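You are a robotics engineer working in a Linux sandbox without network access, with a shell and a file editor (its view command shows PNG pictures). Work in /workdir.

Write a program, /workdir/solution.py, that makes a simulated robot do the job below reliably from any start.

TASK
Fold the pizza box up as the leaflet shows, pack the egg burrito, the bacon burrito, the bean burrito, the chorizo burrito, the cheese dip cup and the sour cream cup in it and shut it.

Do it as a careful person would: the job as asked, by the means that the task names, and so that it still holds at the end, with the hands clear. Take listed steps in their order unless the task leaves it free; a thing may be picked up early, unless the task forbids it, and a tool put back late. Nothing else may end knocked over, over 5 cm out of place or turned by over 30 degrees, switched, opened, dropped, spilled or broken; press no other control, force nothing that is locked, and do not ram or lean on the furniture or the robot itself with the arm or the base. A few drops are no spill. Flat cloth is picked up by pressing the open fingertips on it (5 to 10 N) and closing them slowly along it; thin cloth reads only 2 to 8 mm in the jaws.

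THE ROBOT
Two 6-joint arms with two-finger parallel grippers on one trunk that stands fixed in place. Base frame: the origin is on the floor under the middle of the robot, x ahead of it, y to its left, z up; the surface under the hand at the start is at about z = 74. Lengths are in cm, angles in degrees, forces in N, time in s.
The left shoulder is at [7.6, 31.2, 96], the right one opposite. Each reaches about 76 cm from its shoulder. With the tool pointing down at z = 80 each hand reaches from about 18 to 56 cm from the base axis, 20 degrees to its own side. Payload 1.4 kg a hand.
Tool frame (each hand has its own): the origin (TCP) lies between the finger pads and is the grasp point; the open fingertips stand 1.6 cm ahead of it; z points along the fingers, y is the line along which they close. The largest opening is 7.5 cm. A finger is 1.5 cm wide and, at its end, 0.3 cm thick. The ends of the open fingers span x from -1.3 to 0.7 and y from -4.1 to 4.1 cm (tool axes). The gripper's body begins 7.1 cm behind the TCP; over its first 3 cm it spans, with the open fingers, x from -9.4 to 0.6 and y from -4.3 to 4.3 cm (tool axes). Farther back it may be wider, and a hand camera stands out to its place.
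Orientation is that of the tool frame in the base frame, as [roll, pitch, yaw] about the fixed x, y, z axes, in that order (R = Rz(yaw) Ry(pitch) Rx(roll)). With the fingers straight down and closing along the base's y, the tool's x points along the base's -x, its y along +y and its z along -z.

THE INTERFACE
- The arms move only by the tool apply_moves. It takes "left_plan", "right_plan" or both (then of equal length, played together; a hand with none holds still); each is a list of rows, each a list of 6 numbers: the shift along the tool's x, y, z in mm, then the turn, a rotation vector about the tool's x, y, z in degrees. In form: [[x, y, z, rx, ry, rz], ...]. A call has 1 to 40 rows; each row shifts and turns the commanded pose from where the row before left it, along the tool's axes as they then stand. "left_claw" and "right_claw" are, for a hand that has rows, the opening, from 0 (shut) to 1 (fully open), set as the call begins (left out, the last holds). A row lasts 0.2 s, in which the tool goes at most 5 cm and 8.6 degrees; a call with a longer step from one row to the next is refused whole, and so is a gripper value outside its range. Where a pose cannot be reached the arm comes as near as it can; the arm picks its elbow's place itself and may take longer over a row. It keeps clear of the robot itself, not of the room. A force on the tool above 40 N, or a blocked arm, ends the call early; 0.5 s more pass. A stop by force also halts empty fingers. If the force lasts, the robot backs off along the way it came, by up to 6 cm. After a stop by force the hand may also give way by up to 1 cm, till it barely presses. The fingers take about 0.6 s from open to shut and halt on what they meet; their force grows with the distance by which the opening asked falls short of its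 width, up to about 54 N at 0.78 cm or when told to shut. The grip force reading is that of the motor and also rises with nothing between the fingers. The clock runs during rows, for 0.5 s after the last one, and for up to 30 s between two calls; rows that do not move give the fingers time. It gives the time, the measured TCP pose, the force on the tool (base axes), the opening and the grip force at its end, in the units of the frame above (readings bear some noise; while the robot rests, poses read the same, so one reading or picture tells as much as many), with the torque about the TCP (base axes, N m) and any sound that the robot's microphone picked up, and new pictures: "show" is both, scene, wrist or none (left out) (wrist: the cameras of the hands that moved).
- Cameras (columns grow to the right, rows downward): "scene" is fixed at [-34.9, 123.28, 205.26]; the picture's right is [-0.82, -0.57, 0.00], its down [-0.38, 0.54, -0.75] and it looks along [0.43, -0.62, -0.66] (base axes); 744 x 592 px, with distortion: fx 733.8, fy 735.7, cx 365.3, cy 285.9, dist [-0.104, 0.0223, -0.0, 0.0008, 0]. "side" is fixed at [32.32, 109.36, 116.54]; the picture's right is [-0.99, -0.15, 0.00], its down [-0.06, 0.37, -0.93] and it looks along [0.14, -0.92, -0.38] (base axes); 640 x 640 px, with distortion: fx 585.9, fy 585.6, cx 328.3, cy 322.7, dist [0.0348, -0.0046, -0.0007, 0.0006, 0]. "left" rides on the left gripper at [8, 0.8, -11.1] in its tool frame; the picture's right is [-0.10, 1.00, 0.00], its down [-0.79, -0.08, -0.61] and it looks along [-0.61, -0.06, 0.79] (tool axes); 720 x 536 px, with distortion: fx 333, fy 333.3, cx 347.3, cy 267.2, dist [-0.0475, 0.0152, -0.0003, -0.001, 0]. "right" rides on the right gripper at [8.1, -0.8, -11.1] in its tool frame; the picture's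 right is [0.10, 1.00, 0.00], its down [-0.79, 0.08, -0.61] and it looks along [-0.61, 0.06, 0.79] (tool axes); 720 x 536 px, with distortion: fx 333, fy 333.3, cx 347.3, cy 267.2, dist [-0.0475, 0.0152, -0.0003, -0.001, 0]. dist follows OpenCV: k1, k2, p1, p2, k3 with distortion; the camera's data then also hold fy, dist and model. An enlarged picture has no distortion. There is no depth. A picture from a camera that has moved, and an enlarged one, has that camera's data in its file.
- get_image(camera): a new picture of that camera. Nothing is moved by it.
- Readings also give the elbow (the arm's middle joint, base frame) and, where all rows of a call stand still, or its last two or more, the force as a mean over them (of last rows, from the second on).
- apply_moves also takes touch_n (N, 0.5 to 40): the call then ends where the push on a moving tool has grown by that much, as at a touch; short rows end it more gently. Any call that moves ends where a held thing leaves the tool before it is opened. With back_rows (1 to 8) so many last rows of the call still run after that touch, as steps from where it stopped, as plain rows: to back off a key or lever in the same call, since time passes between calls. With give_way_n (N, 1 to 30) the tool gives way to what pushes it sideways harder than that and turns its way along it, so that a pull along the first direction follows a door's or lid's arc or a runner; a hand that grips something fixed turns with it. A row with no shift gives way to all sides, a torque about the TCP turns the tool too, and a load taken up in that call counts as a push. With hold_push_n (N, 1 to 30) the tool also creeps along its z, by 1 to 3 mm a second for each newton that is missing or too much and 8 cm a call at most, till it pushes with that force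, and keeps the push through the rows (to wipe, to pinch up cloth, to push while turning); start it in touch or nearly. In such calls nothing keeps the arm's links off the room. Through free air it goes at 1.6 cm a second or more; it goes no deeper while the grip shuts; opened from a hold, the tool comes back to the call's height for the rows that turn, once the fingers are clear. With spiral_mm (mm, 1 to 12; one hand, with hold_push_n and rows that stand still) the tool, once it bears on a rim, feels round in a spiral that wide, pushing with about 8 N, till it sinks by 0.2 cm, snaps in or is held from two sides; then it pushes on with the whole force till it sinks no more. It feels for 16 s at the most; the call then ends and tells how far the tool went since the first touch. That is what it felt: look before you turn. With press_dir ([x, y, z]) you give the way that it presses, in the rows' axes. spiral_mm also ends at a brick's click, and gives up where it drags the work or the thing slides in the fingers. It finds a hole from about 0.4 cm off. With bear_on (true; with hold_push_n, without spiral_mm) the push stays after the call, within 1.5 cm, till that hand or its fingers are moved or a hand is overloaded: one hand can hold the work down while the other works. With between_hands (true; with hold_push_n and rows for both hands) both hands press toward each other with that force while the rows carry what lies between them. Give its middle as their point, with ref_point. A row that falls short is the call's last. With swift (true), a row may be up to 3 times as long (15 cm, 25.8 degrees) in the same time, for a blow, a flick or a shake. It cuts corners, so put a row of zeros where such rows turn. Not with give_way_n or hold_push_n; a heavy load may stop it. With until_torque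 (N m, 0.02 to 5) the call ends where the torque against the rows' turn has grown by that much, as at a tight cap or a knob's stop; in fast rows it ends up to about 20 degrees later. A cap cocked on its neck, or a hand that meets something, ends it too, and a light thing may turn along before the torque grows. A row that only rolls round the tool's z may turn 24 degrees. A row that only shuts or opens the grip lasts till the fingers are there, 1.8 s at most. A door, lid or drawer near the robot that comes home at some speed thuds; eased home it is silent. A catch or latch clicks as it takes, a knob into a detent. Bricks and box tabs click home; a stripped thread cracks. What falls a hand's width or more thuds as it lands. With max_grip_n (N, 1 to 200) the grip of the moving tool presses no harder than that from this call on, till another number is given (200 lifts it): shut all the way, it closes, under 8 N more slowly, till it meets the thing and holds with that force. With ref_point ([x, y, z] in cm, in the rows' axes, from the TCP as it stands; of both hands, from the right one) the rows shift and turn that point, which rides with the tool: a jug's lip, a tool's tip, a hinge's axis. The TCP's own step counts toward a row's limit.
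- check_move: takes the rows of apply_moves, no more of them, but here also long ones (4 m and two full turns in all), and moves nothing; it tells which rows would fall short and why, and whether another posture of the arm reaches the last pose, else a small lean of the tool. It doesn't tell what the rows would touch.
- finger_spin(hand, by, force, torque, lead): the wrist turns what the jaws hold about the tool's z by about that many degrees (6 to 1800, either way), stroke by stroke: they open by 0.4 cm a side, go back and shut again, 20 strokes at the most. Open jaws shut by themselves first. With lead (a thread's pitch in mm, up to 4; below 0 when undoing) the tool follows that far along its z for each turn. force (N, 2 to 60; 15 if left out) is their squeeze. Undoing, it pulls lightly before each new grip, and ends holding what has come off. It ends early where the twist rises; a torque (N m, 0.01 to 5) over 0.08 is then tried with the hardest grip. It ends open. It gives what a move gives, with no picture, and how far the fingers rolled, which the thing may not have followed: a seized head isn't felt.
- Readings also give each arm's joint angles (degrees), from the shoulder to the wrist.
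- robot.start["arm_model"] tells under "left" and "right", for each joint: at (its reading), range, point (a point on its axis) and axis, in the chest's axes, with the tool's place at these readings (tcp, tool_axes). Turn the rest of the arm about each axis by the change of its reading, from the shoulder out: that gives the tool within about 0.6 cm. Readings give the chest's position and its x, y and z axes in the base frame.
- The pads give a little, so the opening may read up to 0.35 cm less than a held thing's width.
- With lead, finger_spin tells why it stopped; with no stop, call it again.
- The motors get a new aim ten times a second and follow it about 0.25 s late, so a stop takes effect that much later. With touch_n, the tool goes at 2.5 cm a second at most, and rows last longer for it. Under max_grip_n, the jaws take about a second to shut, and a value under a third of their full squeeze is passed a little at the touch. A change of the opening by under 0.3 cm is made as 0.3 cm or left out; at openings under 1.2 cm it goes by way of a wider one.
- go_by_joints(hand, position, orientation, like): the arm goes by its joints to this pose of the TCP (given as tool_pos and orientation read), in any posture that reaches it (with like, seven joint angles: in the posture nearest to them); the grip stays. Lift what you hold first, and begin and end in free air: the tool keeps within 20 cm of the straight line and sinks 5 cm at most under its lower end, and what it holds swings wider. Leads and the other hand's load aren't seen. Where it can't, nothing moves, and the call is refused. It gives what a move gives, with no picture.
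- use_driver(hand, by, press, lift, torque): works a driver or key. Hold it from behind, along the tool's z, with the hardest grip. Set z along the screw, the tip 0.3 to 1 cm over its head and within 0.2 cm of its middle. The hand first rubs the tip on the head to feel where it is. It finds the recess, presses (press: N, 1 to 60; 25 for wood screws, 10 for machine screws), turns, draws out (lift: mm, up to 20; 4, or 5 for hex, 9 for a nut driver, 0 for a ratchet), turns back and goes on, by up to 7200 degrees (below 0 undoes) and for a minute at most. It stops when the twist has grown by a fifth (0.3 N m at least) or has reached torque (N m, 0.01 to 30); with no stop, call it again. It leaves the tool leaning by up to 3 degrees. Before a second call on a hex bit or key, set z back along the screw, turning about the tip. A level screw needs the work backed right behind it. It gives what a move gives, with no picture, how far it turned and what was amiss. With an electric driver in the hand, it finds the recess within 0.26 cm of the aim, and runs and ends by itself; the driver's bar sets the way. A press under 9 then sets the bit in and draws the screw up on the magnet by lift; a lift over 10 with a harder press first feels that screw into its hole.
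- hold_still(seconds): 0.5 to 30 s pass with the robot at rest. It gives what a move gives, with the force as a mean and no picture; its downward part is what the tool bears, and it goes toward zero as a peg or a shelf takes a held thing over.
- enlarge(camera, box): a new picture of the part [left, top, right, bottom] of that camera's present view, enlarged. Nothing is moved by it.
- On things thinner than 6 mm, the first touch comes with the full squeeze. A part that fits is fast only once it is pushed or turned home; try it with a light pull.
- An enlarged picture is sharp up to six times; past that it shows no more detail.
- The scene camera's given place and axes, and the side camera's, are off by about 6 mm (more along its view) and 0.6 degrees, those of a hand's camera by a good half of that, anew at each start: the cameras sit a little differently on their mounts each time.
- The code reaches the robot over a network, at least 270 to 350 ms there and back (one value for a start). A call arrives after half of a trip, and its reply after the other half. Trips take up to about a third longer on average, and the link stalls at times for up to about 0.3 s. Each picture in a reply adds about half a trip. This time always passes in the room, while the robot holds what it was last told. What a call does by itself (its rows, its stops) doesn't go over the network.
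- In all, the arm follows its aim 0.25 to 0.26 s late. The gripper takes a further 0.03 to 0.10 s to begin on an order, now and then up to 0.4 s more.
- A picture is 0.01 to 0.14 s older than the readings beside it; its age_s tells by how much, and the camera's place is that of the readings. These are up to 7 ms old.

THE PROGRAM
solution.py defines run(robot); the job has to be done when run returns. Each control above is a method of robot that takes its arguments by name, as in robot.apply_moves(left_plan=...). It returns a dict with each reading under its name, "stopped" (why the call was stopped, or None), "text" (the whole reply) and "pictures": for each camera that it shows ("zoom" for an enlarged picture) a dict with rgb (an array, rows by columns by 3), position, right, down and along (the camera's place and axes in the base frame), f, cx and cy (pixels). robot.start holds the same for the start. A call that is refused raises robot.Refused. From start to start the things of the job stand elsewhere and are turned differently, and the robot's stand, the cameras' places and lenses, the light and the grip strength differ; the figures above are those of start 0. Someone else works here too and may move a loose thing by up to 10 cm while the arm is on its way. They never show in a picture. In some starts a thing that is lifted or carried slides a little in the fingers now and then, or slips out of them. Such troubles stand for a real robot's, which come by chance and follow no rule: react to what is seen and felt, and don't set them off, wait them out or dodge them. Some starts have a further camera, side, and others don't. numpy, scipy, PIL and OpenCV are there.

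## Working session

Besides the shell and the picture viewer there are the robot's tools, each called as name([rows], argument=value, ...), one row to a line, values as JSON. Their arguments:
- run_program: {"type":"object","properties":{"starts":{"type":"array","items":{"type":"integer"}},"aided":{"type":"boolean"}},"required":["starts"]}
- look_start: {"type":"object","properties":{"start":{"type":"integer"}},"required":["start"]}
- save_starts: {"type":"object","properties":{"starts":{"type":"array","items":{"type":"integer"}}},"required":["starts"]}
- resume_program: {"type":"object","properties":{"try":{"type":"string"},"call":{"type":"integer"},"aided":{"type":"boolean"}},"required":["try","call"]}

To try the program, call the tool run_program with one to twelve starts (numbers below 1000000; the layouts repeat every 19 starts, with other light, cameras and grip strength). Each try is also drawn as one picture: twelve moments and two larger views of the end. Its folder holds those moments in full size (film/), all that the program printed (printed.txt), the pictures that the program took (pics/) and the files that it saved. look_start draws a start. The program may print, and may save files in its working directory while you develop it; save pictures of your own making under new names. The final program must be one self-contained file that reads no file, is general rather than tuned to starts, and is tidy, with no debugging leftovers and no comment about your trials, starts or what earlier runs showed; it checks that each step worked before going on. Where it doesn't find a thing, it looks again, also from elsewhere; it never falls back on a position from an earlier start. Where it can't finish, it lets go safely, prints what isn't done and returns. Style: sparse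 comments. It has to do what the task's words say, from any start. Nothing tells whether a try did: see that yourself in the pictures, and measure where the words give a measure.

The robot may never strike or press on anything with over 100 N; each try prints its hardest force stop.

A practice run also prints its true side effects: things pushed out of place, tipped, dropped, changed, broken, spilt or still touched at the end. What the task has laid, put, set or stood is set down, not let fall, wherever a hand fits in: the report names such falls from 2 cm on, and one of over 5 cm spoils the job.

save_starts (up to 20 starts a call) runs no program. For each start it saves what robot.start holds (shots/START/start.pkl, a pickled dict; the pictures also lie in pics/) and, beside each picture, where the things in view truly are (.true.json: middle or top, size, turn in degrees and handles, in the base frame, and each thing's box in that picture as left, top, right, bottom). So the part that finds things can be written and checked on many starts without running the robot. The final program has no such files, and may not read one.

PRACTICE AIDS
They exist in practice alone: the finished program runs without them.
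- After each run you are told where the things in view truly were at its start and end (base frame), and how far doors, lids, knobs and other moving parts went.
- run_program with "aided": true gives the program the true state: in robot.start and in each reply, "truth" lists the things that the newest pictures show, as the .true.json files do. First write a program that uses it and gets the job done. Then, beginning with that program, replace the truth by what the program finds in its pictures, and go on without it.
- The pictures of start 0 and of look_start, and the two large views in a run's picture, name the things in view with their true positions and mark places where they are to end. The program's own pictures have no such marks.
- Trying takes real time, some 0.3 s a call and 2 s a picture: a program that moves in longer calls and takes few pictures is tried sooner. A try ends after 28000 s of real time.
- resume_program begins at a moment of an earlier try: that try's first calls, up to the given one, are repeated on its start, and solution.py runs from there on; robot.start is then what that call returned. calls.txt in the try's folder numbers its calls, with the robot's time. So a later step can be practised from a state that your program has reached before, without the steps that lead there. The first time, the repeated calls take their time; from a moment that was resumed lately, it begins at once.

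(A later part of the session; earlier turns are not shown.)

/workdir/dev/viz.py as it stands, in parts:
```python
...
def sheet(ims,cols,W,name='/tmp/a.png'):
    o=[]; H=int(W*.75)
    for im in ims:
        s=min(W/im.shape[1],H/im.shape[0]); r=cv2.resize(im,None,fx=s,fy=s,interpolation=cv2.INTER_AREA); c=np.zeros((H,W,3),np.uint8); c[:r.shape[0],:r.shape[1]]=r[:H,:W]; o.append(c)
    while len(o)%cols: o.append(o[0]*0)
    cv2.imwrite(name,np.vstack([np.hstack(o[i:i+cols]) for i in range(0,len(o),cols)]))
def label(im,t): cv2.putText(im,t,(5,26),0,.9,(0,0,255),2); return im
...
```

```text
truly, at the start (base frame, cm): pizza box middle [43.3, -14.0, 74.1], turned 2.0 degrees; egg burrito middle [39.1, -42.8, 75.8], turned 165.0 degrees; pizza box inside top [43.3, -13.8, 74.3], turned 2.0 degrees; bacon burrito middle [49.7, -47.9, 75.8], turned -85.0 degrees; bean burrito middle [60.5, -43.1, 75.8], turned -81.0 degrees; chorizo burrito middle [69.9, -31.1, 75.8], turned 82.0 degrees; cheese dip cup middle [47.0, 40.8, 75.7], turned 103.0 degrees; sour cream cup middle [66.8, 33.4, 75.7], turned 175.0 degrees; pizza box left back ear middle [29.9, -1.3, 74.1], turned to 0.0 degrees (shut 90.0, open 0.0); pizza box left lid wing middle [30.3, 12.2, 74.1], turned to 0.0 degrees (shut 90.0, open 0.0); pizza box back wall middle [42.7, -0.6, 74.1], turned to -0.0 degrees (shut 90.0, open 0.0); pizza box left side middle [30.4, -14.5, 74.1], turned to -0.0 degrees (shut 90.0, open 0.0); pizza box lid middle [42.2, 12.3, 74.1], turned to 0.0 degrees (shut 90.0, open 0.0); pizza box lid flap middle [41.7, 24.7, 74.1], turned to 0.0 degrees (shut 90.0, open 0.0); pizza box right back ear middle [55.6, -0.2, 74.1], turned to 0.0 degrees (shut 90.0, open 0.0); pizza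 box right lid wing middle [54.1, 13.1, 74.1], turned to 0.0 degrees (shut 90.0, open 0.0)
truly, at the end (base frame, cm): pizza box middle [39.0, -11.2, 74.1], turned 0.0 degrees; egg burrito middle [36.2, -3.2, 76.1], turned 180.0 degrees; pizza box inside top [39.0, -11.0, 74.3], turned 0.0 degrees; bacon burrito middle [35.8, -7.6, 76.1], turned -179.0 degrees; bean burrito middle [35.4, -11.8, 76.1], turned -179.0 degrees; chorizo burrito middle [35.4, -17.3, 76.3], turned -179.0 degrees; cheese dip cup middle [44.4, -5.4, 76.0], turned -170.0 degrees; sour cream cup middle [44.4, -12.1, 76.0], turned 89.0 degrees; pizza box left front ear middle [31.8, -21.6, 76.9], turned to 89.6 degrees (shut 90.0, open 0.0); pizza box wall top middle [39.0, -21.5, 79.7], turned to 89.6 degrees (shut 90.0, open 0.0); pizza box front wall middle [39.0, -21.9, 76.9], turned to 89.5 degrees (shut 90.0, open 0.0); pizza box inner wall middle [39.0, -21.2, 76.9], turned to 90.9 degrees (shut 90.0, open 0.0); pizza box lid flap middle [39.0, -20.8, 76.7], turned to 84.4 degrees (shut 90.0, open 0.0); pizza box right front ear middle [46.2, -21.5, 76.9], turned to 89.6 degrees (shut 90.0, open 0.0); pizza box left side middle [28.8, -11.2, 76.9], turned to 89.6 degrees (shut 90.0, open 0.0); pizza box left lid wing middle [29.4, -10.8, 77.1], turned to 93.9 degrees (shut 90.0, open 0.0)
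truly, parts that move: pizza box left back ear turns from 90 (shut) to 0 (open) degrees: 0 at the start, -17.6 to 169.2 on the way, 89.5 at the end; pizza box left lid wing turns from 90 (shut) to 0 (open) degrees: 0 at the start, 0 to 171.2 on the way, 93.9 at the end; pizza box back wall turns from 90 (shut) to 0 (open) degrees: -0 at the start, -1 to 90.4 on the way, 87.9 at the end; pizza box left side turns from 90 (shut) to 0 (open) degrees: -0 at the start, -0 to 142.7 on the way, 89.6 at the end; pizza box lid turns from 90 (shut) to 0 (open) degrees: 0 at the start, -5.2 to 94 on the way, 94 at the end; pizza box lid flap turns from 90 (shut) to 0 (open) degrees: 0 at the start, 0 to 115.4 on the way, 84.4 at the end; pizza box right back ear turns from 90 (shut) to 0 (open) degrees: 0 at the start, -14.5 to 165.8 on the way, 89.6 at the end; pizza box right lid wing turns from 90 (shut) to 0 (open) degrees: 0 at the start, 0 to 172 on the way, 89.4 at the end

start 3019: the program ran to its end; ended at 1995 s after 762 calls; force stops 0; side effects: none; picture: runs/091_start3019/film.png
truly, at the start (base frame, cm): pizza box middle [33.8, -13.8, 74.1], turned -12.0 degrees; egg burrito middle [23.4, -44.1, 75.8], turned 36.0 degrees; pizza box inside top [33.9, -13.6, 74.3], turned -12.0 degrees; bacon burrito middle [38.4, -47.5, 75.8], turned -70.0 degrees; bean burrito middle [50.0, -52.6, 75.8], turned -3.0 degrees; chorizo burrito middle [52.5, -39.3, 75.8], turned -12.0 degrees; cheese dip cup middle [57.6, -3.9, 75.7], turned -128.0 degrees; sour cream cup middle [39.0, 38.5, 75.7], turned 85.0 degrees; pizza box lid flap middle [42.1, 24.1, 74.1], turned to 0.0 degrees (shut 90.0, open 0.0); pizza box left lid wing middle [27.9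, 14.8, 74.1], turned to 0.0 degrees (shut 90.0, open 0.0); pizza box lid middle [39.4, 11.9, 74.1], turned to 0.0 degrees (shut 90.0, open 0.0); pizza box inner wall middle [29.7, -32.9, 74.1], turned to -0.0 degrees (shut 90.0, open 0.0); pizza box right lid wing middle [51.1, 9.8, 74.1], turned to 0.0 degrees (shut 90.0, open 0.0); pizza box wall top middle [30.3, -29.9, 74.1], turned to -0.0 degrees (shut 90.0, open 0.0); pizza box left back ear middle [24.0, 1.9, 74.1], turned to 0.0 degrees (shut 90.0, open 0.0); pizza box back wall middle [36.7, -0.7, 74.1], turned to -0.0 degrees (shut 90.0, open 0.0)
truly, at the end (base frame, cm): pizza box middle [39.2, -11.7, 74.1], turned 1.0 degrees; egg burrito middle [36.1, -4.0, 76.1], turned 0.0 degrees; pizza box inside top [39.2, -11.5, 74.3], turned 1.0 degrees; bacon burrito middle [36.1, -8.3, 76.1], turned 0.0 degrees; bean burrito middle [36.3, -12.5, 76.1], turned 0.0 degrees; chorizo burrito middle [35.7, -17.9, 76.1], turned 1.0 degrees; cheese dip cup middle [45.1, -5.6, 76.0], turned -82.0 degrees; sour cream cup middle [45.2, -12.6, 76.0], turned 85.0 degrees; pizza box wall top middle [39.3, -22.1, 79.7], turned to 90.2 degrees (shut 90.0, open 0.0); pizza box front wall middle [39.3, -22.4, 76.9], turned to 89.5 degrees (shut 90.0, open 0.0); pizza box inner wall middle [39.3, -21.7, 76.9], turned to 90.2 degrees (shut 90.0, open 0.0); pizza box lid flap middle [39.3, -21.3, 76.7], turned to 84.5 degrees (shut 90.0, open 0.0); pizza box right front ear middle [46.6, -22.0, 76.9], turned to 89.6 degrees (shut 90.0, open 0.0); pizza box left side middle [29.0, -11.9, 76.9], turned to 89.6 degrees (shut 90.0, open 0.0); pizza box left lid wing middle [29.6, -11.4, 77.1], turned to 93.4 degrees (shut 90.0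, open 0.0); pizza box lid middle [39.2, -11.0, 79.3], turned to 94.0 degrees (shut 90.0, open 0.0)
truly, parts that move: pizza box lid flap turns from 90 (shut) to 0 (open) degrees: 0 at the start, 0 to 115.6 on the way, 84.5 at the end; pizza box left lid wing turns from 90 (shut) to 0 (open) degrees: 0 at the start, 0 to 158.6 on the way, 93.4 at the end; pizza box lid turns from 90 (shut) to 0 (open) degrees: 0 at the start, -4.3 to 94 on the way, 94 at the end; pizza box inner wall turns from 90 (shut) to 0 (open) degrees: -0 at the start, -0 to 121.6 on the way, 90.2 at the end; pizza box right lid wing turns from 90 (shut) to 0 (open) degrees: 0 at the start, 0 to 172 on the way, 91.6 at the end; pizza box wall top turns from 90 (shut) to 0 (open) degrees: -0 at the start, -0 to 90.2 on the way, 90.2 at the end; pizza box left back ear turns from 90 (shut) to 0 (open) degrees: 0 at the start, -17.1 to 167.3 on the way, 89.7 at the end; pizza box back wall turns from 90 (shut) to 0 (open) degrees: -0 at the start, -1.2 to 90.4 on the way, 87.8 at the end
packing the bean burrito: the bean burrito has moved

start 3020: the program ran to its end; ended at 2037 s after 748 calls; force stops 1, the hardest at 40 N; side effects: none; picture: runs/091_start3020/film.png
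truly, at the start (base frame, cm): pizza box middle [31.9, -7.8, 74.1], turned 10.0 degrees; egg burrito middle [22.6, -50.2, 75.8], turned 55.0 degrees; pizza box inside top [31.9, -7.6, 74.3], turned 10.0 degrees; bacon burrito middle [32.7, -41.4, 75.8], turned -103.0 degrees; bean burrito middle [62.7, -42.7, 75.8], turned 34.0 degrees; chorizo burrito middle [44.4, -44.8, 75.8], turned -100.0 degrees; cheese dip cup middle [47.6, 42.2, 75.7], turned -168.0 degrees; sour cream cup middle [46.8, 23.6, 75.7], turned -122.0 degrees; pizza box lid flap middle [25.4, 30.4, 74.1], turned to 0.0 degrees (shut 90.0, open 0.0); pizza box inner wall middle [35.2, -27.1, 74.1], turned to -0.0 degrees (shut 90.0, open 0.0); pizza box wall top middle [34.7, -24.1, 74.1], turned to -0.0 degrees (shut 90.0, open 0.0); pizza box front wall middle [34.2, -21.0, 74.1], turned to -0.0 degrees (shut 90.0, open 0.0); pizza box left front ear middle [21.4, -23.0, 74.1], turned to -0.0 degrees (shut 90.0, open 0.0); pizza box right lid wing middle [39.2, 20.5, 74.1], turned to 0.0 degrees (shut 90.0, open 0.0); pizza box lid middle [27.5, 18.2, 74.1], turned to 0.0 degrees (shut 90.0, open 0.0); pizza box left side middle [19.2, -10.0, 74.1], turned to 0.0 degrees (shut 90.0, open 0.0)
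truly, at the end (base frame, cm): pizza box middle [39.6, -10.9, 74.1], turned 2.0 degrees; egg burrito middle [35.9, -3.1, 76.1], turned -177.0 degrees; pizza box inside top [39.6, -10.8, 74.3], turned 2.0 degrees; bacon burrito middle [36.6, -7.6, 76.1], turned -179.0 degrees; bean burrito middle [36.2, -11.8, 76.1], turned 1.0 degrees; chorizo burrito middle [36.8, -17.1, 76.1], turned -178.0 degrees; cheese dip cup middle [45.7, -5.0, 76.0], turned -75.0 degrees; sour cream cup middle [46.4, -12.6, 76.0], turned -120.0 degrees; pizza box left front ear middle [32.7, -21.5, 76.9], turned to 89.6 degrees (shut 90.0, open 0.0); pizza box wall top middle [39.9, -21.3, 79.7], turned to 90.2 degrees (shut 90.0, open 0.0); pizza box front wall middle [40.0, -21.6, 76.9], turned to 89.5 degrees (shut 90.0, open 0.0); pizza box inner wall middle [39.9, -20.9, 76.9], turned to 90.3 degrees (shut 90.0, open 0.0); pizza box lid flap middle [39.9, -20.5, 76.7], turned to 84.4 degrees (shut 90.0, open 0.0); pizza box right front ear middle [47.2, -21.0, 76.9], turned to 89.6 degrees (shut 90.0, open 0.0); pizza box left side middle [29.4, -11.3, 76.9], turned to 89.6 degrees (shut 90.0, open 0.0); pizza box lid middle [39.6, -10.2, 79.3], turned to 94.0 degrees (shut 90.0, open 0.0)
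truly, parts that move: pizza box lid flap turns from 90 (shut) to 0 (open) degrees: 0 at the start, 0 to 115 on the way, 84.4 at the end; pizza box inner wall turns from 90 (shut) to 0 (open) degrees: -0 at the start, -0 to 119.7 on the way, 90.3 at the end; pizza box wall top turns from 90 (shut) to 0 (open) degrees: -0 at the start, -0 to 90.2 on the way, 90.2 at the end; pizza box front wall turns from 90 (shut) to 0 (open) degrees: -0 at the start, -0 to 95.8 on the way, 89.5 at the end; pizza box left front ear turns from 90 (shut) to 0 (open) degrees: -0 at the start, -13.3 to 148.1 on the way, 89.6 at the end; pizza box right lid wing turns from 90 (shut) to 0 (open) degrees: 0 at the start, 0 to 160.5 on the way, 88.3 at the end; pizza box lid turns from 90 (shut) to 0 (open) degrees: 0 at the start, -2.3 to 94.1 on the way, 94 at the end; pizza box left side turns from 90 (shut) to 0 (open) degrees: 0 at the start, 0 to 142.3 on the way, 89.6 at the end
```

```bash
cd /workdir && python3 - <<'EOF'
import glob,os,cv2,sys
sys.path.insert(0,'/workdir/dev')
from viz import sheet,label
ims=[]
for d in sorted(glob.glob('runs/091_*')):
    fs=sorted(glob.glob(d+'/pics/*.png'),key=lambda f:int(os.path.basename(f).split('_')[0]))
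    ims.append(label(cv2.imread(fs[-1]),d[-9:]))
sheet(ims,4,400)
EOF
cmp solution.py dev/final_091.py && wc -l solution.py && grep -n "#" solution.py | grep -v "\-\-\-\-\-" | head -60; grep -n -i "open(\|pickle\|truth\|imwrite\|np.load\|debug\|print(" solution.py
```

```text
2081 solution.py
115:# panel: parent, hinge point and heading on the parent, outline (along the hinge, outward)
241:# A state is: the camera's error (6), the box's x, y, z, its tilts and yaw, and the panels' angles.
417:# Warmth and greenness of each thing's colour.
479:STIFFNESS = np.array([80, 80, 80, 10, 10, 10.])  # N m per radian
480:FRICTION = np.array([.25, .8, .55, .55, .5, .4])  # degrees by which a moving joint trails
482:# Balls (x, y, z, radius) that cover a finger, the rest of the hand, and the links behind it.
502:        self.offsets = np.zeros(6)  # true joint angles less their readings
503:        self.bias = np.zeros(3)  # what the last picture showed of the error that is left
504:        self.shift = np.zeros(3)  # the camera's place less its given place
505:        self.white = np.array([.1, 0, 0, 0])  # how the camera sees the table
762:    # ---- clearance
811:        # A step that has failed is tried in a somewhat different stance.
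846:            # Close to either end, the way need not be roomier than that end is.
876:# High poses of the left hand for a look round: x, y, z, lean and where it points to.
1096:# Points along the edges of the two shut fingers.
1099:# Where the fingers push on a panel, how far they overfold it, and with how many newtons at most.
1102:# Where a panel may be pinched, from which slants and cants, and the angles between which it is turned.
1312:                # An ear that stands over card shows no outline, so it may be farther in than it looks.
1553:            # While its creases are stiff it lands on the ears; they get out of its way once the wall has sprung back.
1806:# Where each thing goes in the box frame.
1878:            # A grazing view tells little about the distance.
2003:                print(f'{what}: {trouble}')
2075:            print(f'Stopped: {trouble}. Not done: {", ".join(stages)}.')grep: warning: stray \ before -
grep: warning: stray \ before -
grep: warning: stray \ before -
grep: warning: stray \ before -
```

View /tmp/a.png

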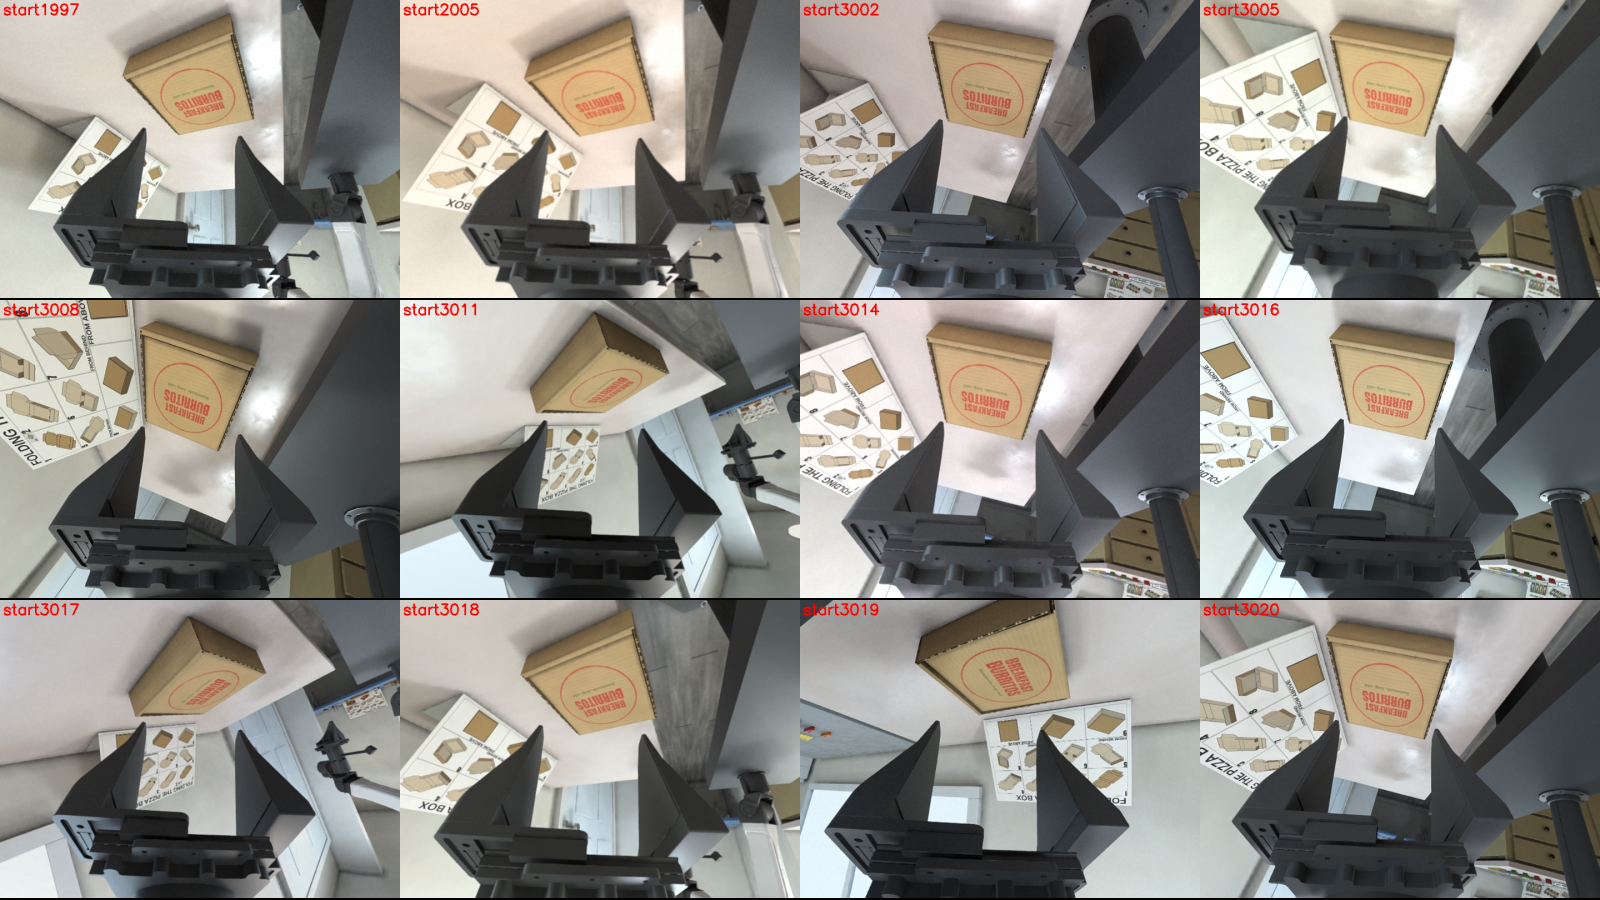

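View /workdir/runs/091_start3008/film.png

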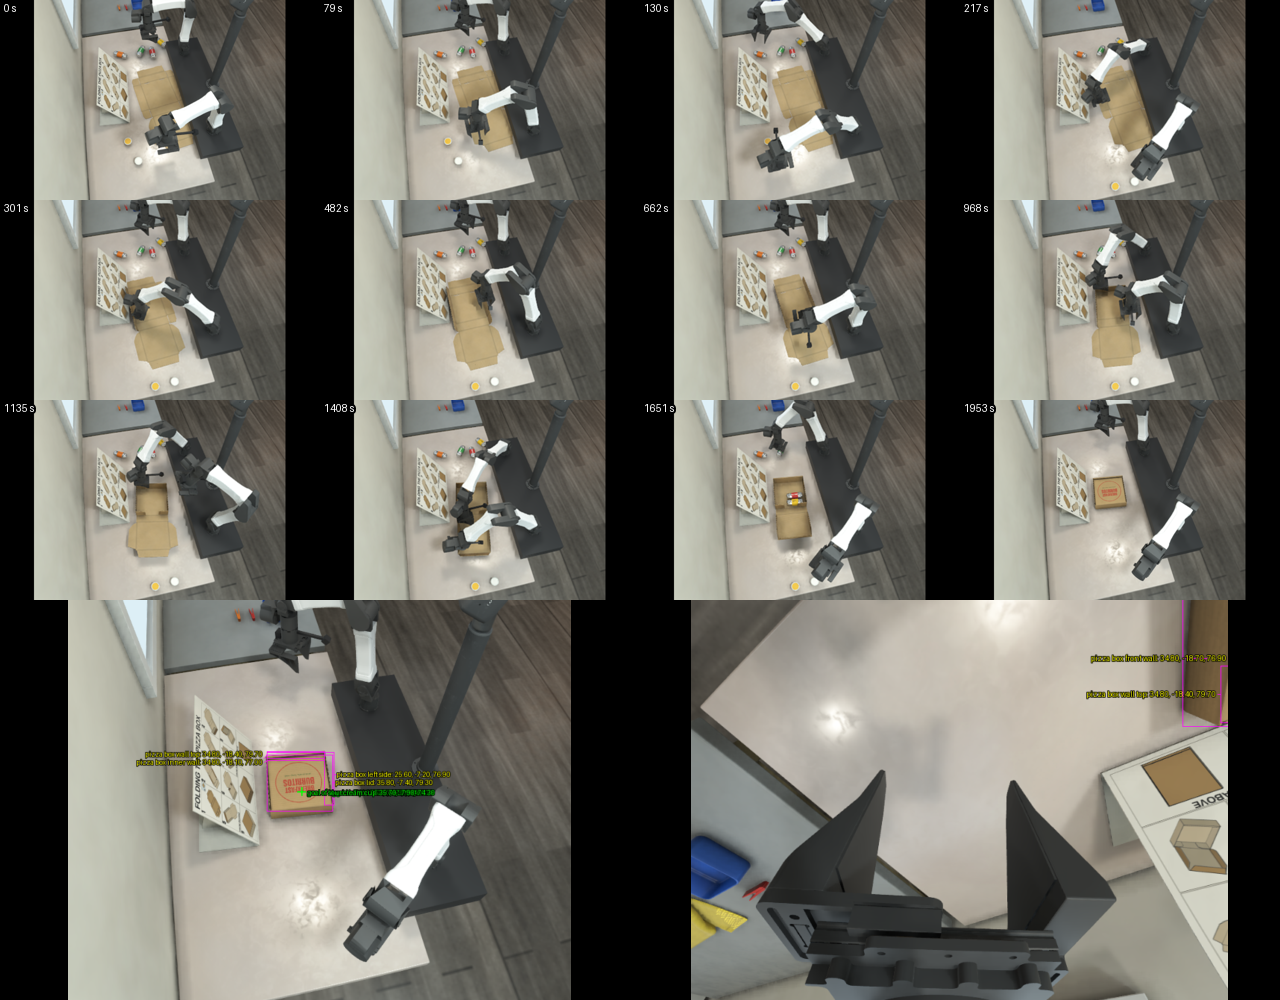

